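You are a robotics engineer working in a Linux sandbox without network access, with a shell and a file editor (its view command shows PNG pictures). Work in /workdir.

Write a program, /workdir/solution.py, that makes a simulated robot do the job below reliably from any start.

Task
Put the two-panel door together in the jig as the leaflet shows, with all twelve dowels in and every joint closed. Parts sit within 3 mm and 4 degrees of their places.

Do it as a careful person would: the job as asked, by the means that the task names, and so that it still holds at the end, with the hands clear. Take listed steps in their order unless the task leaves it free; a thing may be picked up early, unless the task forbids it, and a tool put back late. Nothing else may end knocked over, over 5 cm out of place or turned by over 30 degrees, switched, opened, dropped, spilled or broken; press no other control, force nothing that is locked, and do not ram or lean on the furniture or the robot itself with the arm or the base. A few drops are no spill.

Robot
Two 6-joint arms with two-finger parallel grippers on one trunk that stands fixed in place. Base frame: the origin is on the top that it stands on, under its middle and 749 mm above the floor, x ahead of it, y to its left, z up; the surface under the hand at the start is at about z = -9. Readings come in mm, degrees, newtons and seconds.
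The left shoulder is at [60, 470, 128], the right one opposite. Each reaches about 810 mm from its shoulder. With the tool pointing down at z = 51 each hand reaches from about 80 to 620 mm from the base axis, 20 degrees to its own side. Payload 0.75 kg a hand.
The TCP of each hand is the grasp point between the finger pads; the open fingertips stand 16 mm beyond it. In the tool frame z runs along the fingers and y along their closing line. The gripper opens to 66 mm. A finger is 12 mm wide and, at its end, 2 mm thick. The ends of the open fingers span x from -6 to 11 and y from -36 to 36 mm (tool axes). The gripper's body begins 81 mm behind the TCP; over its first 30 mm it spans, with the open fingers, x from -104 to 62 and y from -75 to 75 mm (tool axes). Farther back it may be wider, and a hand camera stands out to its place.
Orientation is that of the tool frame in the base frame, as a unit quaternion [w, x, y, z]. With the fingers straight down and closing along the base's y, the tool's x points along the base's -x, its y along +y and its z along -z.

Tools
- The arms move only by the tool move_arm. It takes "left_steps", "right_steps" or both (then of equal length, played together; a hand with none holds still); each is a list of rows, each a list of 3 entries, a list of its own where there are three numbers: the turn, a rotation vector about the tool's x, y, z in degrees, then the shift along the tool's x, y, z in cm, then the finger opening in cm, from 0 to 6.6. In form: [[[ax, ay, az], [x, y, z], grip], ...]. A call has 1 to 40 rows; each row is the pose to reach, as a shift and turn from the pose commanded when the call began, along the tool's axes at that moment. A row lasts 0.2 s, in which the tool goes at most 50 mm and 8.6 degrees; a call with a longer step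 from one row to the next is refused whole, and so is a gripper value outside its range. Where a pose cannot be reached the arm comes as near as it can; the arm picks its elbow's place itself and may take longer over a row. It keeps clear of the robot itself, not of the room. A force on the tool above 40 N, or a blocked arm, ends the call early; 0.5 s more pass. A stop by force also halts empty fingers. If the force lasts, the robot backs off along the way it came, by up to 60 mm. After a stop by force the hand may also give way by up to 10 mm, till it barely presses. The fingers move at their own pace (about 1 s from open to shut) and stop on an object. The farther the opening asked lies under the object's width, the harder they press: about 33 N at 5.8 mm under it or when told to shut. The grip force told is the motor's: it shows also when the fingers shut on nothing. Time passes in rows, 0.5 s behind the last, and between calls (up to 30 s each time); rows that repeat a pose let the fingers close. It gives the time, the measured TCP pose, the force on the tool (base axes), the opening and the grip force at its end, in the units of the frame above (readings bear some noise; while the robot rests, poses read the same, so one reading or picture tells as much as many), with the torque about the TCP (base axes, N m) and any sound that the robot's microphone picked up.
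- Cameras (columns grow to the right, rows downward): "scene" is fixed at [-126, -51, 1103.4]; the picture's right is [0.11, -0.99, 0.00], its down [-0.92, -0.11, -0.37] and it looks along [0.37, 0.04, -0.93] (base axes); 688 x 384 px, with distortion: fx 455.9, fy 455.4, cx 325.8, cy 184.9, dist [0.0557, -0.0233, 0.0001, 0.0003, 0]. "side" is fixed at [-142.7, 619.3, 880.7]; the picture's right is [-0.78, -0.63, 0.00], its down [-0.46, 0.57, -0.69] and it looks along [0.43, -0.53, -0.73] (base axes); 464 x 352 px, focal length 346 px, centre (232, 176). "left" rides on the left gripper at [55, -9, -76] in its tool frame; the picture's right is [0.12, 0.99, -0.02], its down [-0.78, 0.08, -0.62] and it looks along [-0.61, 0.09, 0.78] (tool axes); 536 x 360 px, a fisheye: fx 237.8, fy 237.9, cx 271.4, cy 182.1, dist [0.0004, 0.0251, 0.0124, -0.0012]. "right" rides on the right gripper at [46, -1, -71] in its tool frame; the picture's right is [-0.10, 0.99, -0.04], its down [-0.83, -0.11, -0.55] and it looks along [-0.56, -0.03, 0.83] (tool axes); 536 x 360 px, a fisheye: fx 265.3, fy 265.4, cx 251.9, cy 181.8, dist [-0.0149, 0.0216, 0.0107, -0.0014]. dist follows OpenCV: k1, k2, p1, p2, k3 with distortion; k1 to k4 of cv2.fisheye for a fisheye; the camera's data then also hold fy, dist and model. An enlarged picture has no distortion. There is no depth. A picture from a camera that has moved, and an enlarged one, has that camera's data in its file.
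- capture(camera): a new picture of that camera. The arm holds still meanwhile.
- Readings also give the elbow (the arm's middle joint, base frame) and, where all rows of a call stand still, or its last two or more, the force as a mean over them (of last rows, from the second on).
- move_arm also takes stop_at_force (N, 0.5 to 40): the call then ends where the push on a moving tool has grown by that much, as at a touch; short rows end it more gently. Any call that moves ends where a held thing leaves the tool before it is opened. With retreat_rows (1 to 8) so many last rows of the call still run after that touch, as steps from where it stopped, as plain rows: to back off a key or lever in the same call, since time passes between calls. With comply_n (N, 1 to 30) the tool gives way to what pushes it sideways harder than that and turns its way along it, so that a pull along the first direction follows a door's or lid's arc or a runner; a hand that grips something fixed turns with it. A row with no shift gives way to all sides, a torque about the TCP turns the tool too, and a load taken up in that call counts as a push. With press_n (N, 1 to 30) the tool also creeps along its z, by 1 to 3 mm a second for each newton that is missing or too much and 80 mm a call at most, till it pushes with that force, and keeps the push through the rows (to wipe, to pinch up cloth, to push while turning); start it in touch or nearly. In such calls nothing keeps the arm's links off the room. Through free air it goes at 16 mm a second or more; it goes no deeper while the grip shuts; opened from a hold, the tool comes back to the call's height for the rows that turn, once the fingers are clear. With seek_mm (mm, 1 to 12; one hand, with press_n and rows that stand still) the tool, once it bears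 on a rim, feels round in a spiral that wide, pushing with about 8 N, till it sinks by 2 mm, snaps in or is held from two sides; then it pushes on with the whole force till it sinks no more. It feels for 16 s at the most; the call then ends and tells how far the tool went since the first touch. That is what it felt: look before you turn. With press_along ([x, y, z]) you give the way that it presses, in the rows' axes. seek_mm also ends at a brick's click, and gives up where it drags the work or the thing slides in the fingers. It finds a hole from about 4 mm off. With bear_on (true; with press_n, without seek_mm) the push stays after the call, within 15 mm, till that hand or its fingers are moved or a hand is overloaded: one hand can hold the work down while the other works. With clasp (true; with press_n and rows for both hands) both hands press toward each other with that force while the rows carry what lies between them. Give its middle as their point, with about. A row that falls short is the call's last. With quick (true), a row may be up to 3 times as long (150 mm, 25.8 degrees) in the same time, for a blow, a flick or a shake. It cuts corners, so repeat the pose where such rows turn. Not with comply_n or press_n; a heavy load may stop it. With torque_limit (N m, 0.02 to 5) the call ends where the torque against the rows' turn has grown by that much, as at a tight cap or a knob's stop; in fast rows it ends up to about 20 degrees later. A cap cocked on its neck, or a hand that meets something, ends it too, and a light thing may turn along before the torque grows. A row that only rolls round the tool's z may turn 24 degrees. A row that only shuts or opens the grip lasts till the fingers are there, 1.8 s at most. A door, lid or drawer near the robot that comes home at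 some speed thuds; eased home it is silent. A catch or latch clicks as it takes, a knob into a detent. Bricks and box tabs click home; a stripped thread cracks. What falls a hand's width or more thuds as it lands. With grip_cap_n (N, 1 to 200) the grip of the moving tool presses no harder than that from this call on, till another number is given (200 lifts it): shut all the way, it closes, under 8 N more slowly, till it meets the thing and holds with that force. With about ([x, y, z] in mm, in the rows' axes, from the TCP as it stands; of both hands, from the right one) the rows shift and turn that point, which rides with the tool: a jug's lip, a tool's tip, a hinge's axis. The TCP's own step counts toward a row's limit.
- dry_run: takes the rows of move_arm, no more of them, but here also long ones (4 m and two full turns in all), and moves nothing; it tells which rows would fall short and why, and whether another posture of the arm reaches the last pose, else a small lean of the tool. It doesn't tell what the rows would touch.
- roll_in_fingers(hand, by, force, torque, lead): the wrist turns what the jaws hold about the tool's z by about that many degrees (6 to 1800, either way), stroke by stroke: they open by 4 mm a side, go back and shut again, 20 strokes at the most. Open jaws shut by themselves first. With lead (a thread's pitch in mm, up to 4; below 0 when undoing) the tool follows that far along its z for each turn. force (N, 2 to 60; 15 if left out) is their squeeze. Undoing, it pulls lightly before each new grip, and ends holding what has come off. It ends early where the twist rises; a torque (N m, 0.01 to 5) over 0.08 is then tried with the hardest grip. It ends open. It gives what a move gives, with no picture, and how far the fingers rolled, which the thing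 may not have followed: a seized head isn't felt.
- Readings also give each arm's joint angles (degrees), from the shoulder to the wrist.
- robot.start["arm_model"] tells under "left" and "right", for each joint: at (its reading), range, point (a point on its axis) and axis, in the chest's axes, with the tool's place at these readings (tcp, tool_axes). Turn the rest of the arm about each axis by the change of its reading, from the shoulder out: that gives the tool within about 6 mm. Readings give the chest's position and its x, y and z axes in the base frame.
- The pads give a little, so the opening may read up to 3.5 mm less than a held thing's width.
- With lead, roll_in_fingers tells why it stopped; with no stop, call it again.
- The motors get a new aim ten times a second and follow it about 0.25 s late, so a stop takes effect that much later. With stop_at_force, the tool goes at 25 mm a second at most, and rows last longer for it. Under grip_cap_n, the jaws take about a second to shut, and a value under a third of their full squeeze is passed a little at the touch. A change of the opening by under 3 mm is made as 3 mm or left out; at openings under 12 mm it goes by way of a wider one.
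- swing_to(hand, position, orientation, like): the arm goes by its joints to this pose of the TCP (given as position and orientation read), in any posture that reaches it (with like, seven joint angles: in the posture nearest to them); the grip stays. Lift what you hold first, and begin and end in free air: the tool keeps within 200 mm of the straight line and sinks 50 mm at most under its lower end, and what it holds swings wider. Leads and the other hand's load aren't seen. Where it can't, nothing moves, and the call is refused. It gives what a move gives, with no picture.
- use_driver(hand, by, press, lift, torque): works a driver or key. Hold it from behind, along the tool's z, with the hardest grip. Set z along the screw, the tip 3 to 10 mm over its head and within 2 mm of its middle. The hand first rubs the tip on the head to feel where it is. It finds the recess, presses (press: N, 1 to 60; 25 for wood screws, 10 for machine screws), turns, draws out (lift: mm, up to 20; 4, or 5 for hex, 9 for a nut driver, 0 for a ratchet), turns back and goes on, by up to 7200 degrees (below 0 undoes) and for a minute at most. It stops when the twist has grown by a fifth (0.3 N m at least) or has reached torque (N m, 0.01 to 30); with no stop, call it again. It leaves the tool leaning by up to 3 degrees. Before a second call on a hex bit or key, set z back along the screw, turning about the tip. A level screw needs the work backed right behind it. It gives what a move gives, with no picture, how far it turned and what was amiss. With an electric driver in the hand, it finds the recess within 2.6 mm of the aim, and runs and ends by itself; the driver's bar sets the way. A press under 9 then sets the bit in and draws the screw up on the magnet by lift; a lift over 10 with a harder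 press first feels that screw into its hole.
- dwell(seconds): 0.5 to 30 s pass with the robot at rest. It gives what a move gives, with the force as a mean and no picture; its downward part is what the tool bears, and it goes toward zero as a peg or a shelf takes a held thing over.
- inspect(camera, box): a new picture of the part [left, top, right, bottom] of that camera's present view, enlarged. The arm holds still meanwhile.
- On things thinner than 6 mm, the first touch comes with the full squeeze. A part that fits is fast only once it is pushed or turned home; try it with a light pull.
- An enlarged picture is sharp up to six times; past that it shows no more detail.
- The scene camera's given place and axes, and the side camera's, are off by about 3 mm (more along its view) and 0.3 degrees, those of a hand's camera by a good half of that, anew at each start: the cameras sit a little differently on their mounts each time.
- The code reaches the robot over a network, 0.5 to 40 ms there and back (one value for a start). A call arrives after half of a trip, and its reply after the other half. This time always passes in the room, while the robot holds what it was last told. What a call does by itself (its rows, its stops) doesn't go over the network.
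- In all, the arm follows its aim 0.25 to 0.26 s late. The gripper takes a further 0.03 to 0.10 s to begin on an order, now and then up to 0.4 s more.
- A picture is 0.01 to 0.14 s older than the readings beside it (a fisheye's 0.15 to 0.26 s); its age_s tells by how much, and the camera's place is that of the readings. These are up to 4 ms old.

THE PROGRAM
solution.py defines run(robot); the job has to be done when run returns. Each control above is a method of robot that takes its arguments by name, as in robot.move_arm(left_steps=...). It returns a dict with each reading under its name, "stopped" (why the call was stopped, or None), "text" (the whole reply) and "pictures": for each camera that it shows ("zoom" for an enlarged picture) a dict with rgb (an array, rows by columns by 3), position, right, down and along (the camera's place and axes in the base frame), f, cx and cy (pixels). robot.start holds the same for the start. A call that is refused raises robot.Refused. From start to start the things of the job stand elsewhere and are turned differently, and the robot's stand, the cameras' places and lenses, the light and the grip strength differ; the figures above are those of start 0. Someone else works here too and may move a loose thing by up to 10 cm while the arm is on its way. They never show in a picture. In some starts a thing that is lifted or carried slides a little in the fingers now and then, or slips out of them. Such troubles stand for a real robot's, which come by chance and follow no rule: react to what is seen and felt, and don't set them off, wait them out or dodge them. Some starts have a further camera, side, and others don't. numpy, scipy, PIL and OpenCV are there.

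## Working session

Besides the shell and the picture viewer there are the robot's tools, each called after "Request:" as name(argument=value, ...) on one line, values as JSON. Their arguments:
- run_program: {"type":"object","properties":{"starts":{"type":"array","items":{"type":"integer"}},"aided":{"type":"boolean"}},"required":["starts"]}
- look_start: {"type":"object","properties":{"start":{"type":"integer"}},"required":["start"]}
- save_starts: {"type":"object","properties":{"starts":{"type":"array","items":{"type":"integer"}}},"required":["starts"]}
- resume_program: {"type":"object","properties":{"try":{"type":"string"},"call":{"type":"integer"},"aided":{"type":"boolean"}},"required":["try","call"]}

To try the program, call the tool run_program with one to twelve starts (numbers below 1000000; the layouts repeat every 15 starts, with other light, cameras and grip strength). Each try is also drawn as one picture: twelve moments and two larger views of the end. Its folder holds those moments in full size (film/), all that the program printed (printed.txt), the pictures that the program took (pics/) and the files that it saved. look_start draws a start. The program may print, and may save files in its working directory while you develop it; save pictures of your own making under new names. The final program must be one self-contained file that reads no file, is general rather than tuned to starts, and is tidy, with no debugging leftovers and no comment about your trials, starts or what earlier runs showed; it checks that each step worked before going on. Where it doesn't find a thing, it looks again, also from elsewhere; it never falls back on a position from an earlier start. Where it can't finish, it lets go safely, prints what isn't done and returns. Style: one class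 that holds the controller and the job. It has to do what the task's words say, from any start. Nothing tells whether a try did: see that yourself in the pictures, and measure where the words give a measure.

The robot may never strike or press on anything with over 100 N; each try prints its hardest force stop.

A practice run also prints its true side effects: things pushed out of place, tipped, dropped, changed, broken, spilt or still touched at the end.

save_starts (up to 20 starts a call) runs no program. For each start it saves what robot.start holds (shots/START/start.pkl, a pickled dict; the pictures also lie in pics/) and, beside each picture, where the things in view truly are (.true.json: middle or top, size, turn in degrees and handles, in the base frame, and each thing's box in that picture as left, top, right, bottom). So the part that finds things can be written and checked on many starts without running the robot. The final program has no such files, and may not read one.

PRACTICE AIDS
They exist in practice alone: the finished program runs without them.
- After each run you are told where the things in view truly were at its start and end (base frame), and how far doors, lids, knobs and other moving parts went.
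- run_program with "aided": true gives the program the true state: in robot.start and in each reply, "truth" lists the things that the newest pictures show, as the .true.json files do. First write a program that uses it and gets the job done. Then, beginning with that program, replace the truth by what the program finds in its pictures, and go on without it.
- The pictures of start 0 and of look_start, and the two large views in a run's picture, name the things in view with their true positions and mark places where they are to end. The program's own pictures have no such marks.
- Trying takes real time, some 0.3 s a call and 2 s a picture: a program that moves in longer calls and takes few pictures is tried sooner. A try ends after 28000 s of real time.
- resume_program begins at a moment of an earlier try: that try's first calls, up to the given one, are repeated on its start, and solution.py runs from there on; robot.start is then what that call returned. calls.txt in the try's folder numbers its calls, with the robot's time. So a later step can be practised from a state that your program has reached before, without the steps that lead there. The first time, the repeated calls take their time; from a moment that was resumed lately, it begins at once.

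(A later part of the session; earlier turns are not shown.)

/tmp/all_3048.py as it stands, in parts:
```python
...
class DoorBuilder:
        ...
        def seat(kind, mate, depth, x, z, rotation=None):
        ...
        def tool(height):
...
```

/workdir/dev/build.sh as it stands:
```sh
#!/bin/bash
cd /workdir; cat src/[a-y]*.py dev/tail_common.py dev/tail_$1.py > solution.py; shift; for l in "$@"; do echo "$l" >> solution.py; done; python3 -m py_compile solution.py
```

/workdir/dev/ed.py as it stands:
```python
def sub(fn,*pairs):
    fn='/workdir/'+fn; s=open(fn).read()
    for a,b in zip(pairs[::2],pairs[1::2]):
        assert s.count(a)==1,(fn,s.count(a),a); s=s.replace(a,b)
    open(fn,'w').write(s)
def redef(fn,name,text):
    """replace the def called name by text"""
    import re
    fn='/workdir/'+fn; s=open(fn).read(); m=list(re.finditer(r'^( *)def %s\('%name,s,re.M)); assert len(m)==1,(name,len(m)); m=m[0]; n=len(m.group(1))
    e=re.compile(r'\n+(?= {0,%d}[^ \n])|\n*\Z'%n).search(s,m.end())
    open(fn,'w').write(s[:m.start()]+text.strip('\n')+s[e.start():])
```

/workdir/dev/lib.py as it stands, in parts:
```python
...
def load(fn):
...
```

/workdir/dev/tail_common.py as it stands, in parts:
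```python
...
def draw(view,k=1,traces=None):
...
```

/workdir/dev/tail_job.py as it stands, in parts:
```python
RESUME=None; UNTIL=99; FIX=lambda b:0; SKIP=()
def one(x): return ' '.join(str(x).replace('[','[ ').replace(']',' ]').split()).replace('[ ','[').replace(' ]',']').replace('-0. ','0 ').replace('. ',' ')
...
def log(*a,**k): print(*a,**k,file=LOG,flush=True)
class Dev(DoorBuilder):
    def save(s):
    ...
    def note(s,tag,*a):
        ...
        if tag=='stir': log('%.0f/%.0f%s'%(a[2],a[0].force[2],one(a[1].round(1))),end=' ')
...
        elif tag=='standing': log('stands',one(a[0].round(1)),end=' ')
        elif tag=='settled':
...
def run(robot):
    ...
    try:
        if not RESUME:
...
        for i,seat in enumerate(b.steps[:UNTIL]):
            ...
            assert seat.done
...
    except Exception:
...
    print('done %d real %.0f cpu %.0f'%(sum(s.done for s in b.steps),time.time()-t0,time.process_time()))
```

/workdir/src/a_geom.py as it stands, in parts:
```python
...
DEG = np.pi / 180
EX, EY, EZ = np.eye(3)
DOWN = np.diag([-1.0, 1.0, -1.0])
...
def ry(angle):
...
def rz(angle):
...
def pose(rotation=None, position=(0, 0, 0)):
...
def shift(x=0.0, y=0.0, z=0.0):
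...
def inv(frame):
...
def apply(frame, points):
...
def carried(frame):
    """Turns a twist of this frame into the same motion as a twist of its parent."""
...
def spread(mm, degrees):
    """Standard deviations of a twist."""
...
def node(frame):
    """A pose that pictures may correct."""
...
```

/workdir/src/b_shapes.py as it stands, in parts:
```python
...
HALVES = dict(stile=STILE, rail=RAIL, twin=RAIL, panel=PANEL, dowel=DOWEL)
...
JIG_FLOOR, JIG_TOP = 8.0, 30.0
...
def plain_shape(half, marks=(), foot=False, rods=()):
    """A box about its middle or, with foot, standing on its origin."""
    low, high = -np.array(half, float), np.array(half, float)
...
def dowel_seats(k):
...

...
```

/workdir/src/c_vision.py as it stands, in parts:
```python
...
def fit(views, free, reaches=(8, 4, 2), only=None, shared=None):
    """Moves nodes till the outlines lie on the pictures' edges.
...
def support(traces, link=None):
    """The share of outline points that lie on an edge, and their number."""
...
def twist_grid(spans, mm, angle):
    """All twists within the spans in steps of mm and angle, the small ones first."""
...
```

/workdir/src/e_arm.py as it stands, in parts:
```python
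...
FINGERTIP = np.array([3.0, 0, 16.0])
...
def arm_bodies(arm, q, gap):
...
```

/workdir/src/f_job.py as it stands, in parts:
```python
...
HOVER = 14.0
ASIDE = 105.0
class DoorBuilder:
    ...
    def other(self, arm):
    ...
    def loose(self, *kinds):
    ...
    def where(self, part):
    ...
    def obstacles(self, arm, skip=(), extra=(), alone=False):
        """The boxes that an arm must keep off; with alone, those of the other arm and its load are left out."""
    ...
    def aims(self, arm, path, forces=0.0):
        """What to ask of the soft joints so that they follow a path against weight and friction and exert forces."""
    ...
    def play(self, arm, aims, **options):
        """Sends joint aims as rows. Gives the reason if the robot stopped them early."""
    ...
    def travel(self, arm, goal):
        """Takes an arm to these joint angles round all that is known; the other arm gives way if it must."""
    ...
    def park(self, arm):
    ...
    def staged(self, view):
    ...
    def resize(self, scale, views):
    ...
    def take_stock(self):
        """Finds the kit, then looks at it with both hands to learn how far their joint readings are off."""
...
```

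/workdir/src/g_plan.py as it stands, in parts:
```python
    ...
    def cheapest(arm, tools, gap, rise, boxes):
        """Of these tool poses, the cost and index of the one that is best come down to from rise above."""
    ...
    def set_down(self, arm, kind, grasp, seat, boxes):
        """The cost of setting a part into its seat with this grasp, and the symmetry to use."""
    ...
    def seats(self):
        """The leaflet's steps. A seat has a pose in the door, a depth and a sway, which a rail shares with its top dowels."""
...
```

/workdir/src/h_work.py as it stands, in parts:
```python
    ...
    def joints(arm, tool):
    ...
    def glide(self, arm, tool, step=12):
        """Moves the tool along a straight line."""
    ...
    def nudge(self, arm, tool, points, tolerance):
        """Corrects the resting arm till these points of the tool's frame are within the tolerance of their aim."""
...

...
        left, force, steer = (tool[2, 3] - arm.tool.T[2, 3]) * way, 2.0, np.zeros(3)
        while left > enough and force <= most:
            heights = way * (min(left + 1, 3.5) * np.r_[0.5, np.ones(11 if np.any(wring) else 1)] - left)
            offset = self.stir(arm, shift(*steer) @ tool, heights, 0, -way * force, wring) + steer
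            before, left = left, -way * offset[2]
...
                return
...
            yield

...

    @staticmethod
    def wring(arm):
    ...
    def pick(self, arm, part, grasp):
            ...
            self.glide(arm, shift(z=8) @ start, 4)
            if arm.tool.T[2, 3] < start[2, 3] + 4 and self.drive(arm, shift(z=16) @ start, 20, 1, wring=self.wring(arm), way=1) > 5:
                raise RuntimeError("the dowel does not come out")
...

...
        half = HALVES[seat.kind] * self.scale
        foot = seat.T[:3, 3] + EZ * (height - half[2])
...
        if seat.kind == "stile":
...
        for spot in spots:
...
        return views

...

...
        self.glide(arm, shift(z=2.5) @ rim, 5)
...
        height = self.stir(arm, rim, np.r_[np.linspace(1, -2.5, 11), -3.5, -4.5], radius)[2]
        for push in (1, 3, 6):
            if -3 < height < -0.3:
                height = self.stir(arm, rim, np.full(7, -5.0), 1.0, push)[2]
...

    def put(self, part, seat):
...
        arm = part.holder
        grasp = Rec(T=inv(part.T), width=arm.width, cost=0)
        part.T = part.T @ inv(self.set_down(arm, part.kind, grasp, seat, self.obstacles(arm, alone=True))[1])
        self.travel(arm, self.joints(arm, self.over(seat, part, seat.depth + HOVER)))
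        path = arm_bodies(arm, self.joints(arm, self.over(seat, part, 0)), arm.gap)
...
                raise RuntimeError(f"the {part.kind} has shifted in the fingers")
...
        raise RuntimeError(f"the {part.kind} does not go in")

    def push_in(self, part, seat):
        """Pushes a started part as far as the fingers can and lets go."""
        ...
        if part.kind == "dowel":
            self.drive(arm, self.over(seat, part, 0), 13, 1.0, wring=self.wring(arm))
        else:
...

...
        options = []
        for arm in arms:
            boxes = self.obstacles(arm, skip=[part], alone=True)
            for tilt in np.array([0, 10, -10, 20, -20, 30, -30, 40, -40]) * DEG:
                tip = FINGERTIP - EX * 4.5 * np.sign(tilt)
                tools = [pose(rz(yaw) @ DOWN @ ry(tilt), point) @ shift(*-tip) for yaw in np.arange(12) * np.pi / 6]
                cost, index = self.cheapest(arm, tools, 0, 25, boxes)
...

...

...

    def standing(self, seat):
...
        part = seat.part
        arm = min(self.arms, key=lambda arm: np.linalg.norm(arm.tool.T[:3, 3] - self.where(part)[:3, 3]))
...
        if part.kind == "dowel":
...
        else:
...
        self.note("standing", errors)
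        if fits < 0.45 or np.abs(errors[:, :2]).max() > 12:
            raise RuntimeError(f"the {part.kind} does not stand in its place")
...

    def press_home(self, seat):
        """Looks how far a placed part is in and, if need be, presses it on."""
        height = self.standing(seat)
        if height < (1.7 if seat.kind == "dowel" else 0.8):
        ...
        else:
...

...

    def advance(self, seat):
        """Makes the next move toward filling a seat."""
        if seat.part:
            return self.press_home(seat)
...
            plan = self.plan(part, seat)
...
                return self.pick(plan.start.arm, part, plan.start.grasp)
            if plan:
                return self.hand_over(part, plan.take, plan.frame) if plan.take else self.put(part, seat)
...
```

View /tmp/m.jpg

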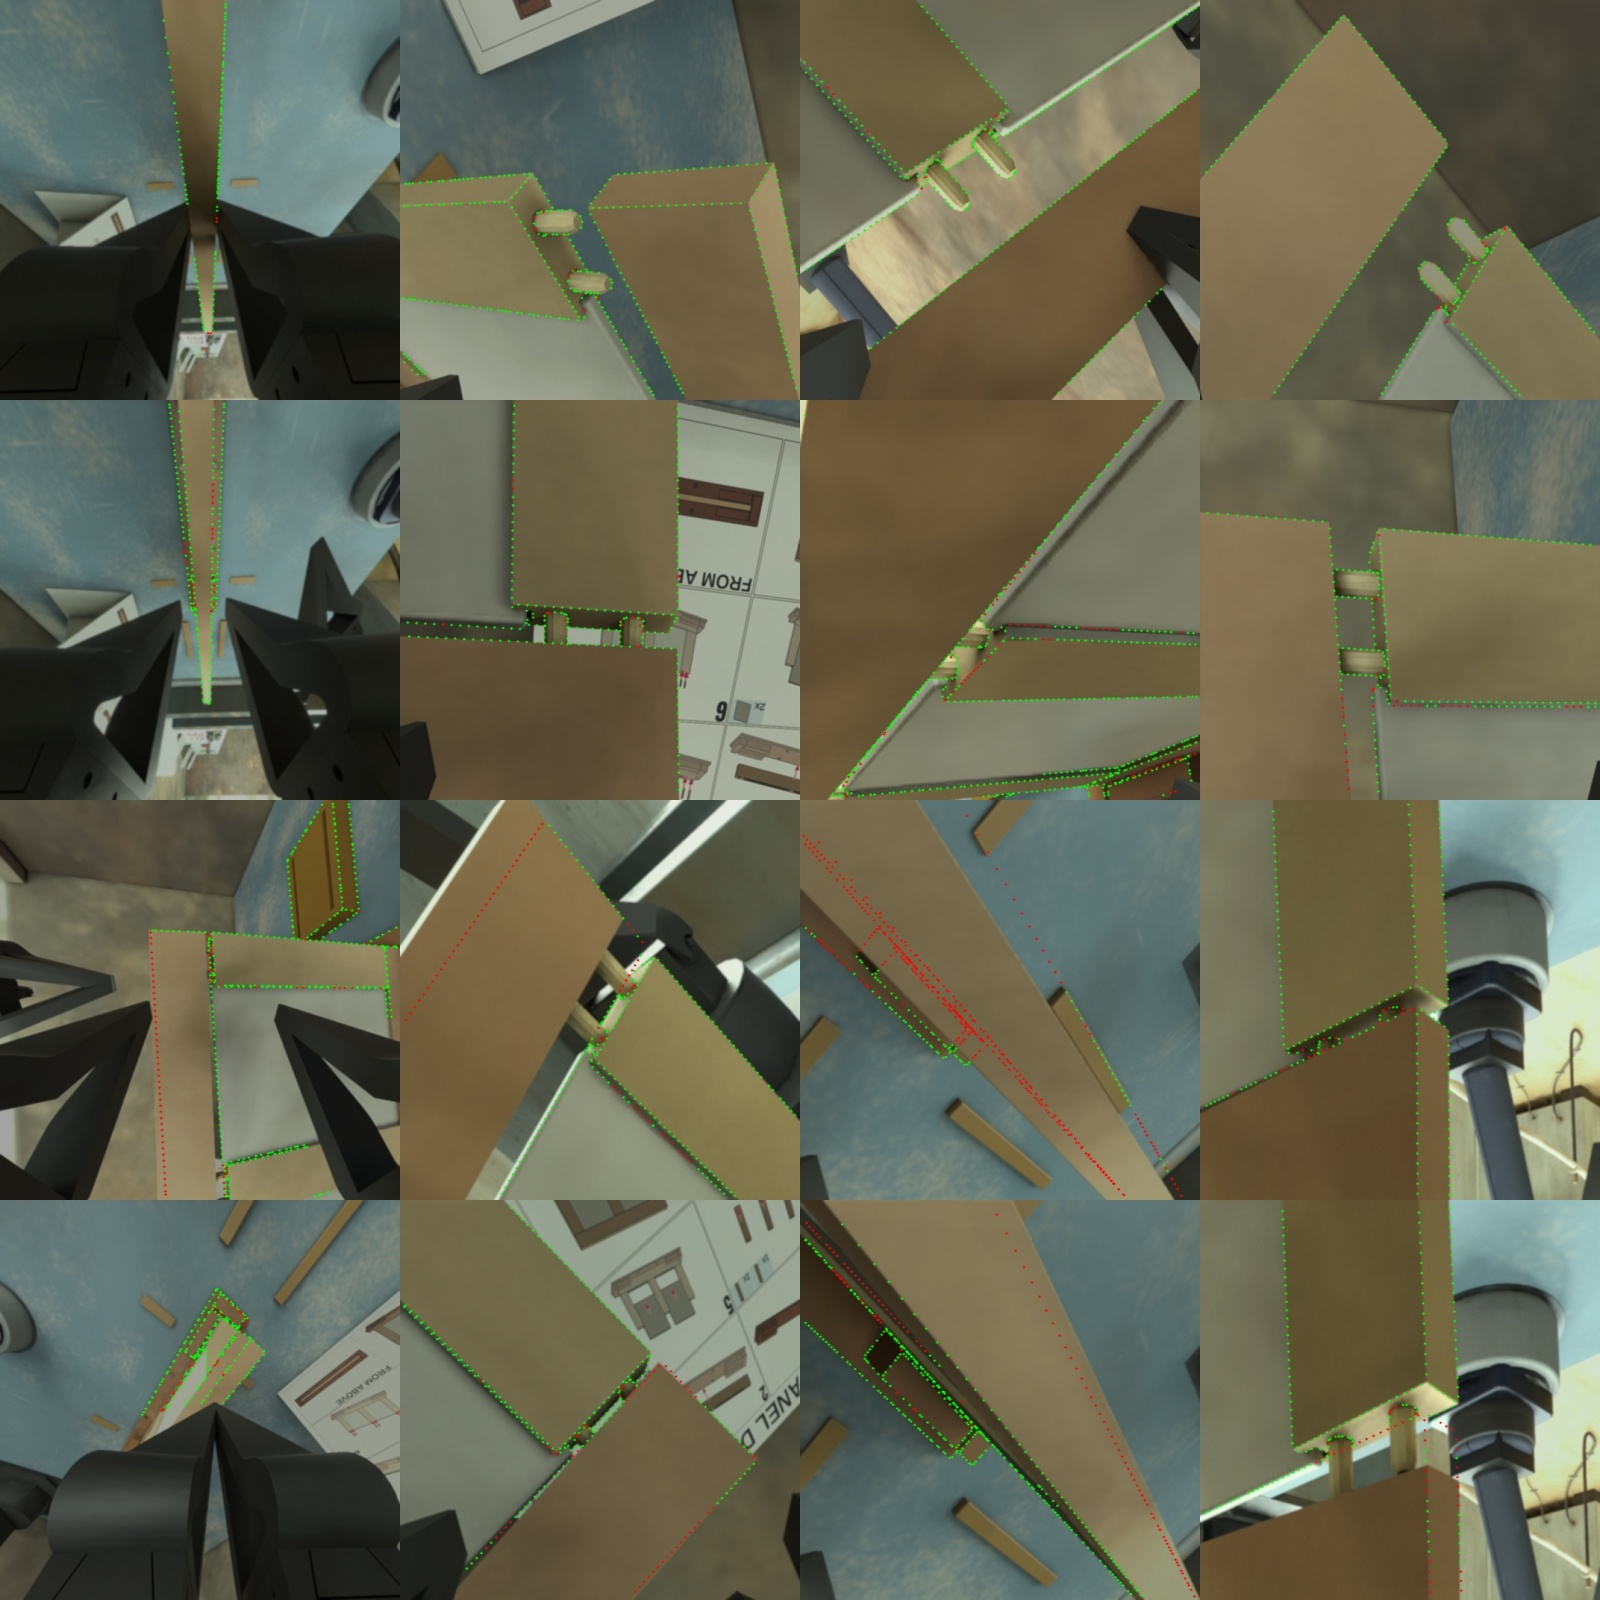

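```bash
cd /workdir
python3 - <<'E'
import sys; sys.path.insert(0,'dev')
from ed import *
F='src/h_work.py'
sub('src/b_shapes.py','return [np.array([30 * (i - 2.5), 17 * j, 22.5]) * k for i in range(6) for j in (-1, 1)]','return [np.array([30 * (2.5 - i), 17 * row, 22.5]) * k for row in (1, -1) for i in range(6)]')
redef(F,'drive','''
    def strokes(self, arm, tool, most, enough, wring=(0, 0, 0), way=-1):
        """Moves the tool down (or up) to a pose with as much force as it takes; yields after each stroke."""
        left, force, steer = (tool[2, 3] - arm.tool.T[2, 3]) * way, 2.0, np.zeros(3)
        while left > enough and force <= most:
            heights = way * (min(left + 1, 3.5) * np.r_[0.5, np.ones(11 if np.any(wring) else 1)] - left)
            offset = self.stir(arm, shift(*steer) @ tool, heights, 0, -way * force, wring) + steer
            before, left = left, -way * offset[2]
            if arm.overloaded or np.hypot(*offset[:2]) > 5:
                return
            force += min(1.5 + force / 4, 4.5) * (before - left < 1.5)
            steer = np.clip(steer - 0.5 * offset * [1, 1, 0], -6, 6)
            yield

    def drive(self, arm, tool, most, enough=0.5, **manner):
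        """Makes strokes till they end. Gives the way that is left."""
        list(self.strokes(arm, tool, most, enough, **manner))
        return abs(tool[2, 3] - arm.tool.T[2, 3])
''')
sub(F,'20, 1, self.wring(arm), 1) > 3','20, 1, wring=self.wring(arm), way=1) > 5','13, 1.0, self.wring(arm))','13, 1.0, wring=self.wring(arm))')
redef(F,'joint_spots','''
    def joint_views(self, seat, arm, height, extra=()):
        """Pictures, from two sides, of the foot of a part at this height over its seat and of what it goes onto."""
        half = HALVES[seat.kind] * self.scale
        foot = seat.T[:3, 3] + EZ * (height - half[2])
        spots = [self.around(apply(self.door.T, foot), [half[0] + 15, 10, 25])] * 2
        if seat.kind == "stile":
            places = (0.9, -0.9) if seat is self.steps[0] else (0.9, 0.9, 0, -0.9, -0.9)
            spots = [self.around(apply(self.door.T, foot + EX * x * half[0]), [40, 10, 30]) for x in places]
            spots.sort(key=lambda spot: abs(spot[0, 1] - np.copysign(500, self.other(arm).tool.T[1, 3])))
        views = [self.own_view(arm, seat.part or arm.held)]
        for spot in spots:
            views += self.watch(self.other(arm), spot, views[-1:], extra)
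        return views
''')
redef(F,'feel_in','''
    def feet(self, part, seat):
        """The two ends of the edge of a part that goes in first, in the part's frame."""
        return np.array([(-1, 0, -seat.T[2, 2]), (1, 0, -seat.T[2, 2])]) * HALVES[part.kind] * self.scale

    def feel_in(self, part, seat, radius):
        """Feels for the way in with a held part. Tells whether it sank."""
        arm, rim = part.holder, self.over(seat, part, seat.depth)
        self.glide(arm, shift(z=2.5) @ rim, 5)
        self.nudge(arm, shift(z=2.5) @ rim, apply(part.T, self.feet(part, seat)), 0.7)
        height = self.stir(arm, rim, np.r_[np.linspace(1, -2.5, 11), -3.5, -4.5], radius)[2]
        for push in (1, 3, 6):
            if -3 < height < -0.3:
                height = self.stir(arm, rim, np.full(7, -5.0), 1.0, push)[2]
        return height <= (-2.2 if part.kind == "stile" else -2.8)
''')
redef(F,'put','''
    def put(self, part, seat):
        """Lines a held part up over its seat, starts it into its joint and pushes it in."""
        arm = part.holder
        grasp = Rec(T=inv(part.T), width=arm.width, cost=0)
        part.T = part.T @ inv(self.set_down(arm, part.kind, grasp, seat, self.obstacles(arm, alone=True))[1])
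        self.travel(arm, self.joints(arm, self.over(seat, part, seat.depth + HOVER)))
        path = arm_bodies(arm, self.joints(arm, self.over(seat, part, 0)), arm.gap)
        for attempt in range(7):
            if self.settle_in_hand(self.joint_views(seat, arm, seat.depth + 6, path), part, self.play_round(seat)) < 0.45:
                raise RuntimeError(f"the {part.kind} has shifted in the fingers")
            feet = self.feet(part, seat)
            heights = (apply(self.where(part), feet) - apply(self.door.T @ seat.T, feet))[:, 2]
            self.note("feet", heights - seat.depth)
            if heights.max() < seat.depth - 1.4:
                return self.push_in(part, seat)
            if not any(self.feel_in(part, seat, radius + 0.15 * attempt) for radius in (0.5, 0.9)):
                self.glide(arm, self.over(seat, part, seat.depth + 5), 5)
            elif part.kind == "dowel":
                return self.push_in(part, seat)
        raise RuntimeError(f"the {part.kind} does not go in")
''')
redef(F,'tamping_pose','''
    def tamping_pose(self, arms, point, part):
        """The arm and tool pose that best set the shut fingertips on a point of a part from above."""
        options = []
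        for arm in arms:
            boxes = self.obstacles(arm, skip=[part], alone=True)
            for tilt in np.array([0, 10, -10, 20, -20, 30, -30, 40, -40]) * DEG:
                tip = FINGERTIP - EX * 4.5 * np.sign(tilt)
                tools = [pose(rz(yaw) @ DOWN @ ry(tilt), point) @ shift(*-tip) for yaw in np.arange(12) * np.pi / 6]
                cost, index = self.cheapest(arm, tools, 0, 25, boxes)
                cost += 2 * abs(tilt) + np.linalg.norm(arm.tool.T[:3, 3] - point) / 1500
                options.append(Rec(cost=cost, arm=arm, tool=tools[index], tip=tip))
        if all(option.cost == np.inf for option in options):
            raise RuntimeError(f"no hand can press on the {part.kind}")
        return min(options, key=lambda option: option.cost)
''')
redef(F,'tamp','''
    def crowns(self, seat):
        """The spots on a placed part's top on which to press, in the part's frame."""
        places = (0.75, -0.75) if seat.kind == "stile" else (0,)
        return np.array([(x, 0, seat.T[2, 2]) for x in places]) * HALVES[seat.kind] * self.scale

    def tamp(self, seat):
        """Presses a placed part down with shut fingers; a stile takes a hand at each end."""
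        spots = self.crowns(seat)
        points, goals = apply(self.where(seat.part), spots), apply(self.jig.T @ shift(z=JIG_FLOOR * self.scale) @ seat.T, spots)
        choices = [self.arms] if len(spots) == 1 else [[arm] for arm in self.arms]
        presses = [self.tamping_pose(arms, point, seat.part) for arms, point in zip(choices, points)]
        for press in presses:
            self.set_grip(press.arm, 0.0)
            self.travel(press.arm, self.joints(press.arm, shift(z=20) @ press.tool))
            self.measure([self.own_view(press.arm, seat.part)], [], (10, 8, 4, 2), seek=3)
        for press in presses:
            self.glide(press.arm, shift(z=3) @ press.tool, 6)
            self.nudge(press.arm, shift(z=3) @ press.tool, press.tip, 0.8)
            self.stir(press.arm, press.tool, [1, -1, -2])
        list(itertools.zip_longest(*[self.strokes(press.arm, shift(*goal - point - EZ) @ press.tool, 32, 0.8)
                                     for press, point, goal in zip(presses, points, goals)]))
        for share in (0.4, 0.0)[-len(presses):]:
            for press in presses:
                self.play(press.arm, self.aims(press.arm, [press.arm.q], -25 * share * EZ))
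        for press in presses:
            self.glide(press.arm, shift(z=25) @ press.arm.tool.T)
''')
redef(F,'standing','''
    def standing(self, seat):
        """Looks at a placed part from two sides. Gives how high it still stands over its place."""
        part = seat.part
        arm = min(self.arms, key=lambda arm: np.linalg.norm(arm.tool.T[:3, 3] - self.where(part)[:3, 3]))
        views = self.joint_views(seat, arm, seat.depth + 6)
        to_part = carried(inv(seat.T) @ shift(*seat.T[:3, 3] - 12 * EZ))
        guesses = [shift(z=height) @ seat.T for height in np.arange(0, min(seat.depth, 20), 4)]
        if part.kind == "dowel":
            twists, doubt = twist_grid(spread([0, 0, 2], [12, 12, 0]), 0.5, 1.5 * DEG), spread([0.5, 0.5, 2], [3, 3, 0])
        else:
            twists, doubt = twist_grid(spread([1.4, 2.8, 2.1], [0, 2.4, 0]), 0.7, 0.2 * DEG), spread([1, 1, 2], 1)
        fits = self.settle(views, part, doubt, twists @ to_part.T, self.play_round(seat), guesses)
        errors = apply(part.T, self.crowns(seat)) - apply(seat.T, self.crowns(seat))
        self.note("standing", errors)
        if fits < 0.45 or np.abs(errors[:, :2]).max() > 12:
            raise RuntimeError(f"the {part.kind} does not stand in its place")
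        return errors[:, 2].max()
''')
sub(F,'spot, height = self.standing(seat)','height = self.standing(seat)','self.tamp(seat, spot)','self.tamp(seat)')
redef(F,'advance','''
    def off_jig(self, part):
        return abs(apply(inv(self.jig.T), part.T[:3, 3])[1])

    def advance(self, seat):
        """Makes the next move toward filling a seat."""
        if seat.part:
            return self.press_home(seat)
        held = [arm.held for arm in self.arms if arm.held]
        stiles = sorted(self.loose("stile"), key=self.off_jig)
        if not held and len(stiles) == 1 and self.off_jig(stiles[0]) < ASIDE - 8:
            return self.set_aside(stiles[0])
        for part in held or (stiles if seat.kind == "stile" else self.loose(seat.kind)):
            plan = self.plan(part, seat)
            if plan and not held:
                return self.pick(plan.start.arm, part, plan.start.grasp)
            if plan:
                return self.hand_over(part, plan.take, plan.frame) if plan.take else self.put(part, seat)
        raise RuntimeError(f"no grasp gets the {seat.kind} to its place")
''')
sub('dev/tail_job.py',"        elif tag=='standing':","        elif tag=='feet': log('feet',one(a[0].round(1)),end=' ')\n        elif tag=='standing':",
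"    except Exception: print(traceback.format_exc()[-300:]); log(traceback.format_exc())",
"""        for arm in b.arms: b.park(arm)
    except Exception:
        print(traceback.format_exc()[-100:]); log(traceback.format_exc()); b.save()
        for c in ('scene','left','right'): cv2.imwrite('fail_%s.jpg'%c,b.robot.capture(camera=c)['pictures'][c]['rgb'][...,::-1])""",
"if not RESUME: b.take_stock(); b.steps=b.seats(); b.save()","""if not RESUME:
            vs,ov=b.take_stock(); b.steps=b.seats(); b.save(); log('scale %.3f'%b.scale,one(np.array([support(fit([v],[(node(np.eye(4)),spread(1,1)),(v.chain[0],spread(.01,.001))],(3,)).traces)[0] for v in vs+ov])))
            cv2.imwrite('stock.jpg',np.hstack([cv2.resize(draw(b.staged(v)),(536,536)) for v in vs+ov]))""")
E
dev/build.sh job; python3 - <<'E'
import json,glob
for s in range(15):
    d=json.load(open(glob.glob('/workdir/shots/%d/pics/*scene.true.json'%s)[0]))
    print(s,[[int(v) for v in t['centre'][:2]] for t in d if 'dowel' in t['name']][::3],end='; ')
E
```

```text
Traceback (most recent call last):
  File "<stdin>", line 4, in <module>
TypeError: string indices must be integers, not 'str'
```

```bash
cd /workdir && python3 - <<'E'
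import json,glob
for s in range(15):
    d=json.load(open(glob.glob('/workdir/shots/%d/pics/*scene.true.json'%s)[0]))['things']
    print(s,[[int(v) for v in t['centre'][:2]] for t in d if 'dowel' in t['name']][:7:3],end='; ')
E
```

```text
0 [[223, -297], [217, -381], [255, -299]]; 1 [[201, -262], [194, -346], [233, -265]]; 2 [[245, -358], [246, -444], [278, -444]]; 3 [[205, -261], [201, -349], [239, -262]]; 4 [[200, -243], [195, -330], [233, -245]]; 5 [[192, -259], [185, -344], [224, -262]]; 6 [[240, -305], [273, -452]]; 7 [[221, -313], [214, -426], [244, -456]]; 8 [[247, -300], [280, -328]]; 9 [[280, -281], [290, -364], [311, -277]]; 10 [[236, -229], [244, -312], [267, -226]]; 11 [[203, -274], [201, -363], [237, -275]]; 12 [[276, -258], [287, -345], [309, -254]]; 13 [[216, -271], [209, -359], [249, -273]]; 14 [[219, -309], [215, -398], [253, -310]]; 
```

Request:
run_program(starts=[0,2,3,4,5,6], aided=true)

```text
start 0: the program ran to its end; ended at 219 s after 96 calls; force stops 0; side effects: none; picture: runs/034_start0/film.png
truly, at the start (base frame, mm): door stile middle [368.0, -67.0, -1.0], turned -94.0 degrees; door stile middle [250.0, 0.0, 0.0], turned -94.0 degrees; single-grooved rail middle [347.0, 327.0, 5.0], turned 88.0 degrees; twin-grooved rail middle [324.0, 249.0, 5.0], turned 86.0 degrees; single-grooved rail middle [357.0, 397.0, 5.0], turned -89.0 degrees; door panel middle [354.0, -377.0, 84.0], turned -94.0 degrees; door panel middle [414.0, -381.0, 84.0], turned -94.0 degrees; fluted dowel middle [223.0, -297.0, 12.0], turned -94.0 degrees; fluted dowel middle [221.0, -325.0, 12.0], turned -94.0 degrees; fluted dowel middle [219.0, -353.0, 12.0], turned -94.0 degrees; fluted dowel middle [217.0, -381.0, 12.0],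 turned -94.0 degrees; fluted dowel middle [215.0, -409.0, 12.0], turned -94.0 degrees; fluted dowel middle [213.0, -436.0, 12.0], turned -94.0 degrees; fluted dowel middle [255.0, -299.0, 12.0], turned -94.0 degrees; fluted dowel middle [253.0, -327.0, 12.0], turned -94.0 degrees; fluted dowel middle [251.0, -355.0, 12.0], turned -94.0 degrees
truly, at the end (base frame, mm): door stile middle [368.0, -67.0, -1.0], turned -94.0 degrees; door stile middle [314.0, -28.0, 18.0], turned -94.0 degrees; single-grooved rail middle [347.0, 327.0, 5.0], turned 88.0 degrees; twin-grooved rail middle [324.0, 249.0, 5.0], turned 86.0 degrees; single-grooved rail middle [357.0, 397.0, 5.0], turned -89.0 degrees; door panel middle [354.0, -377.0, 84.0], turned -94.0 degrees; door panel middle [414.0, -381.0, 84.0], turned -94.0 degrees; fluted dowel middle [223.0, -297.0, 12.0], turned -94.0 degrees; fluted dowel middle [221.0, -325.0, 12.0], turned -94.0 degrees; fluted dowel middle [219.0, -353.0, 12.0], turned -94.0 degrees; fluted dowel middle [217.0, -381.0, 12.0], turned -94.0 degrees; fluted dowel middle [215.0, -409.0, 12.0], turned -94.0 degrees; fluted dowel middle [213.0, -436.0, 12.0], turned -94.0 degrees; fluted dowel middle [255.0, -299.0, 12.0], turned -94.0 degrees; fluted dowel middle [253.0, -327.0, 12.0], turned -94.0 degrees; fluted dowel middle [251.0, -355.0, 12.0], turned -94.0 degrees
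aise RuntimeError(f"no hand can get at the {part.kind}")
RuntimeError: no hand can get at the stile

done 1 real 191 cpu 20

start 2: the program ran to its end; ended at 715 s after 308 calls; force stops 0; side effects: pd dowel2 is still touched; picture: runs/034_start2/film.png
truly, at the start (base frame, mm): door stile middle [428.0, -43.0, -2.0], turned -73.0 degrees; door stile middle [217.0, -56.0, -1.0], turned -94.0 degrees; single-grooved rail middle [334.0, 239.0, 4.0], turned -80.0 degrees; twin-grooved rail middle [303.0, 310.0, 4.0], turned -89.0 degrees; single-grooved rail middle [298.0, 395.0, 4.0], turned -73.0 degrees; door panel middle [375.0, -372.0, 87.0], turned -90.0 degrees; door panel middle [443.0, -372.0, 87.0], turned -90.0 degrees; fluted dowel middle [245.0, -358.0, 12.0], turned -90.0 degrees; fluted dowel middle [245.0, -387.0, 12.0], turned -90.0 degrees; fluted dowel middle [246.0, -415.0, 12.0], turned -90.0 degrees; fluted dowel middle [246.0, -444.0, 12.0], turned -90.0 degrees; fluted dowel middle [278.0, -386.0, 12.0], turned -90.0 degrees; fluted dowel middle [278.0, -415.0, 12.0], turned -90.0 degrees; fluted dowel middle [278.0, -444.0, 12.0], turned -90.0 degrees; door leaflet middle [606.0, 302.0, 123.0], turned -76.0 degrees
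truly, at the end (base frame, mm): door stile middle [428.0, -43.0, -2.0], turned -73.0 degrees; door stile middle [316.0, -27.0, 21.0], turned -90.0 degrees; single-grooved rail middle [334.0, 239.0, 4.0], turned -80.0 degrees; twin-grooved rail middle [303.0, 310.0, 4.0], turned -89.0 degrees; single-grooved rail middle [298.0, 395.0, 4.0], turned -73.0 degrees; door panel middle [375.0, -372.0, 87.0], turned -90.0 degrees; door panel middle [443.0, -372.0, 87.0], turned -90.0 degrees; fluted dowel middle [315.0, -18.0, 43.0], turned -135.0 degrees; fluted dowel middle [315.0, -37.0, 42.0], turned -104.0 degrees; fluted dowel middle [314.0, 154.0, 56.0], turned 42.0 degrees; door leaflet middle [606.0, 302.0, 123.0], turned -76.0 degrees
rror(f"the {arm.name} hand cannot reach its aim")
RuntimeError: the right hand cannot reach its aim

done 3 real 777 cpu 43

start 3: the program ran to its end; ended at 2198 s after 903 calls; force stops 0; side effects: pd rail1 was dropped, not set down; picture: runs/034_start3/film.png
truly, at the start (base frame, mm): door stile middle [378.0, 1.0, 6.0], turned -93.0 degrees; door stile middle [205.0, -15.0, 6.0], turned -91.0 degrees; single-grooved rail middle [317.0, 354.0, 11.0], turned 78.0 degrees; twin-grooved rail middle [305.0, 273.0, 11.0], turned 78.0 degrees; single-grooved rail middle [301.0, 415.0, 11.0], turned -101.0 degrees; door panel middle [337.0, -340.0, 95.0], turned -93.0 degrees; door panel middle [400.0, -343.0, 95.0], turned -93.0 degrees; fluted dowel middle [205.0, -261.0, 19.0], turned -93.0 degrees; fluted dowel middle [204.0, -290.0, 19.0], turned -93.0 degrees; fluted dowel middle [203.0, -319.0, 19.0], turned -93.0 degrees; fluted dowel middle [201.0, -349.0, 19.0], turned -93.0 degrees; fluted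 dowel middle [200.0, -378.0, 19.0], turned -93.0 degrees; fluted dowel middle [199.0, -408.0, 19.0], turned -93.0 degrees; fluted dowel middle [239.0, -262.0, 19.0], turned -93.0 degrees; fluted dowel middle [237.0, -291.0, 19.0], turned -93.0 degrees; fluted dowel middle [236.0, -321.0, 19.0], turned -93.0 degrees
truly, at the end (base frame, mm): door stile middle [401.0, 1.0, 7.0], turned -92.0 degrees; door stile middle [289.0, 7.0, 25.0], turned -93.0 degrees; single-grooved rail middle [377.0, -231.0, 28.0], turned 34.0 degrees; twin-grooved rail middle [138.0, 34.0, 3.0], turned -90.0 degrees; single-grooved rail middle [400.0, 190.0, 20.0], turned -92.0 degrees; door panel middle [201.0, -90.0, 15.0], turned -4.0 degrees; door panel middle [422.0, 87.0, 13.0], turned -92.0 degrees; fluted dowel middle [289.0, 17.0, 47.0], turned -138.0 degrees; fluted dowel middle [288.0, -2.0, 47.0], turned 72.0 degrees; fluted dowel middle [297.0, 192.0, 47.0], turned 40.0 degrees; fluted dowel middle [296.0, 173.0, 46.0], turned 40.0 degrees; fluted dowel middle [282.0, -159.0, 47.0], turned 10.0 degrees; fluted dowel middle [281.0, -179.0, 46.0], turned 16.0 degrees; fluted dowel middle [347.0, -2.0, 0.0], turned -72.0 degrees; fluted dowel middle [288.0, -45.0, 49.0], turned 37.0 degrees; fluted dowel middle [236.0, -321.0, 19.0], turned -93.0 degrees
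   #850 heard: thud
   #884 heard: thud
untimeError(f"the {part.kind} is not in the fingers")
RuntimeError: the dowel is not in the fingers

done 13 real 2308 cpu 131

start 4: the program ran to its end; ended at 2350 s after 934 calls; force stops 0; side effects: pd panel1 is still touched; picture: runs/034_start4/film.png
truly, at the start (base frame, mm): door stile middle [407.0, 44.0, 6.0], turned -105.0 degrees; door stile middle [174.0, -4.0, 7.0], turned -94.0 degrees; single-grooved rail middle [295.0, 379.0, 12.0], turned 83.0 degrees; twin-grooved rail middle [308.0, 313.0, 12.0], turned 84.0 degrees; single-grooved rail middle [318.0, 442.0, 12.0], turned -101.0 degrees; door panel middle [331.0, -323.0, 94.0], turned -93.0 degrees; door panel middle [393.0, -326.0, 94.0], turned -93.0 degrees; fluted dowel middle [200.0, -243.0, 20.0], turned -93.0 degrees; fluted dowel middle [198.0, -272.0, 20.0], turned -93.0 degrees; fluted dowel middle [197.0, -301.0, 20.0], turned -93.0 degrees; fluted dowel middle [195.0, -330.0, 20.0], turned -93.0 degrees; fluted dowel middle [194.0, -358.0, 20.0], turned -93.0 degrees; fluted dowel middle [192.0, -387.0, 20.0], turned -93.0 degrees; fluted dowel middle [233.0, -245.0, 20.0], turned -93.0 degrees; fluted dowel middle [231.0, -274.0, 20.0], turned -93.0 degrees; fluted dowel middle [230.0, -303.0, 20.0], turned -93.0 degrees
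truly, at the end (base frame, mm): door stile middle [407.0, 44.0, 6.0], turned -105.0 degrees; door stile middle [287.0, 26.0, 26.0], turned -93.0 degrees; single-grooved rail middle [277.0, -147.0, 133.0], turned 87.0 degrees; twin-grooved rail middle [287.0, 26.0, 133.0], turned -95.0 degrees; single-grooved rail middle [296.0, 198.0, 133.0], turned -94.0 degrees; door panel middle [331.0, -323.0, 94.0], turned -93.0 degrees; door panel middle [228.0, -2.0, 379.0], turned -176.0 degrees; fluted dowel middle [233.0, -245.0, 20.0], turned -93.0 degrees; fluted dowel middle [231.0, -274.0, 20.0], turned -93.0 degrees; fluted dowel middle [230.0, -303.0, 20.0], turned -93.0 degrees; fluted dowel middle [228.0, -331.0, 20.0], turned -93.0 degrees; fluted dowel middle [226.0, -360.0, 20.0], turned -93.0 degrees; fluted dowel middle [225.0, -389.0, 20.0], turned -93.0 degrees; door leaflet middle [642.0, 352.0, 126.0], turned -97.0 degrees
aise RuntimeError(f"the {arm.name} arm has no free way")
RuntimeError: the left arm has no free way

done 10 real 2266 cpu 130

start 5: the program ran to its end; ended at 770 s after 323 calls; force stops 0; side effects: pd dowel3 is still touched; picture: runs/034_start5/film.png
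truly, at the start (base frame, mm): door stile middle [386.0, -18.0, 5.0], turned -86.0 degrees; door stile middle [132.0, 24.0, 2.0], turned -99.0 degrees; single-grooved rail middle [319.0, 291.0, 10.0], turned -93.0 degrees; twin-grooved rail middle [321.0, 355.0, 10.0], turned -88.0 degrees; single-grooved rail middle [330.0, 441.0, 10.0], turned -105.0 degrees; door panel middle [321.0, -341.0, 91.0], turned -95.0 degrees; door panel middle [387.0, -346.0, 91.0], turned -95.0 degrees; fluted dowel middle [192.0, -259.0, 17.0], turned -95.0 degrees; fluted dowel middle [190.0, -287.0, 17.0], turned -95.0 degrees; fluted dowel middle [187.0, -316.0, 17.0], turned -95.0 degrees; fluted dowel middle [185.0, -344.0, 17.0], turned -95.0 degrees; fluted dowel middle [183.0, -372.0, 17.0], turned -95.0 degrees; fluted dowel middle [180.0, -400.0, 17.0], turned -95.0 degrees; fluted dowel middle [224.0, -262.0, 17.0], turned -95.0 degrees; fluted dowel middle [222.0, -290.0, 17.0], turned -95.0 degrees; fluted dowel middle [219.0, -318.0, 17.0], turned -95.0 degrees
truly, at the end (base frame, mm): door stile middle [285.0, 8.0, 23.0], turned -95.0 degrees; door stile middle [132.0, 24.0, 2.0], turned -99.0 degrees; single-grooved rail middle [319.0, 291.0, 10.0], turned -93.0 degrees; twin-grooved rail middle [321.0, 355.0, 10.0], turned -88.0 degrees; single-grooved rail middle [330.0, 441.0, 10.0], turned -105.0 degrees; door panel middle [321.0, -341.0, 91.0], turned -95.0 degrees; door panel middle [387.0, -346.0, 91.0], turned -95.0 degrees; fluted dowel middle [286.0, 17.0, 45.0], turned -110.0 degrees; fluted dowel middle [284.0, -2.0, 44.0], turned 71.0 degrees; fluted dowel middle [300.0, 186.0, 44.0], turned 72.0 degrees; fluted dowel middle [298.0, 167.0, 57.0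], turned 55.0 degrees; door leaflet middle [573.0, 365.0, 122.0], turned -88.0 degrees
rror(f"the {arm.name} hand cannot reach its aim")
RuntimeError: the right hand cannot reach its aim

done 4 real 790 cpu 43

start 6: the program ran to its end; ended at 2720 s after 1214 calls; force stops 1, the hardest at 43 N; side effects: pd dowel8 is still touched; picture: runs/034_start6/film.png
truly, at the start (base frame, mm): door stile middle [406.0, 9.0, 0.0], turned -84.0 degrees; door stile middle [225.0, -40.0, 0.0], turned -96.0 degrees; single-grooved rail middle [316.0, 399.0, 5.0], turned 101.0 degrees; twin-grooved rail middle [319.0, 264.0, 5.0], turned -93.0 degrees; single-grooved rail middle [308.0, 328.0, 5.0], turned 92.0 degrees; door panel middle [375.0, -379.0, 89.0], turned -90.0 degrees; door panel middle [443.0, -379.0, 89.0], turned -90.0 degrees; fluted dowel middle [240.0, -305.0, 13.0], turned -90.0 degrees; fluted dowel middle [240.0, -423.0, 13.0], turned -90.0 degrees; fluted dowel middle [240.0, -452.0, 13.0], turned -90.0 degrees; fluted dowel middle [273.0, -452.0, 13.0], turned -90.0 degrees; door leaflet middle [620.0, 276.0, 132.0], turned -86.0 degrees
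truly, at the end (base frame, mm): door stile middle [416.0, 9.0, 0.0], turned -90.0 degrees; door stile middle [311.0, -34.0, 19.0], turned -90.0 degrees; single-grooved rail middle [311.0, 141.0, 128.0], turned -89.0 degrees; twin-grooved rail middle [311.0, -34.0, 128.0], turned 90.0 degrees; single-grooved rail middle [311.0, -209.0, 128.0], turned 90.0 degrees; door panel middle [311.0, -122.0, 127.0], turned 90.0 degrees; door panel middle [311.0, 54.0, 127.0], turned -90.0 degrees; fluted dowel middle [311.0, -24.0, 216.0], turned -109.0 degrees; fluted dowel middle [311.0, -44.0, 212.0], turned -136.0 degrees; fluted dowel middle [227.0, -1.0, 299.0], turned -173.0 degrees
   #646 stopped in row 2 (right hand): the force on the tool passed its limit at 43 N (the readings are from after the stop); the commanded pose is now the measured one
):
  File "solution.py", line 1881, in run
    assert seat.done
           ^^^^^^^^^
AssertionError

done 14 real 2984 cpu 142
```

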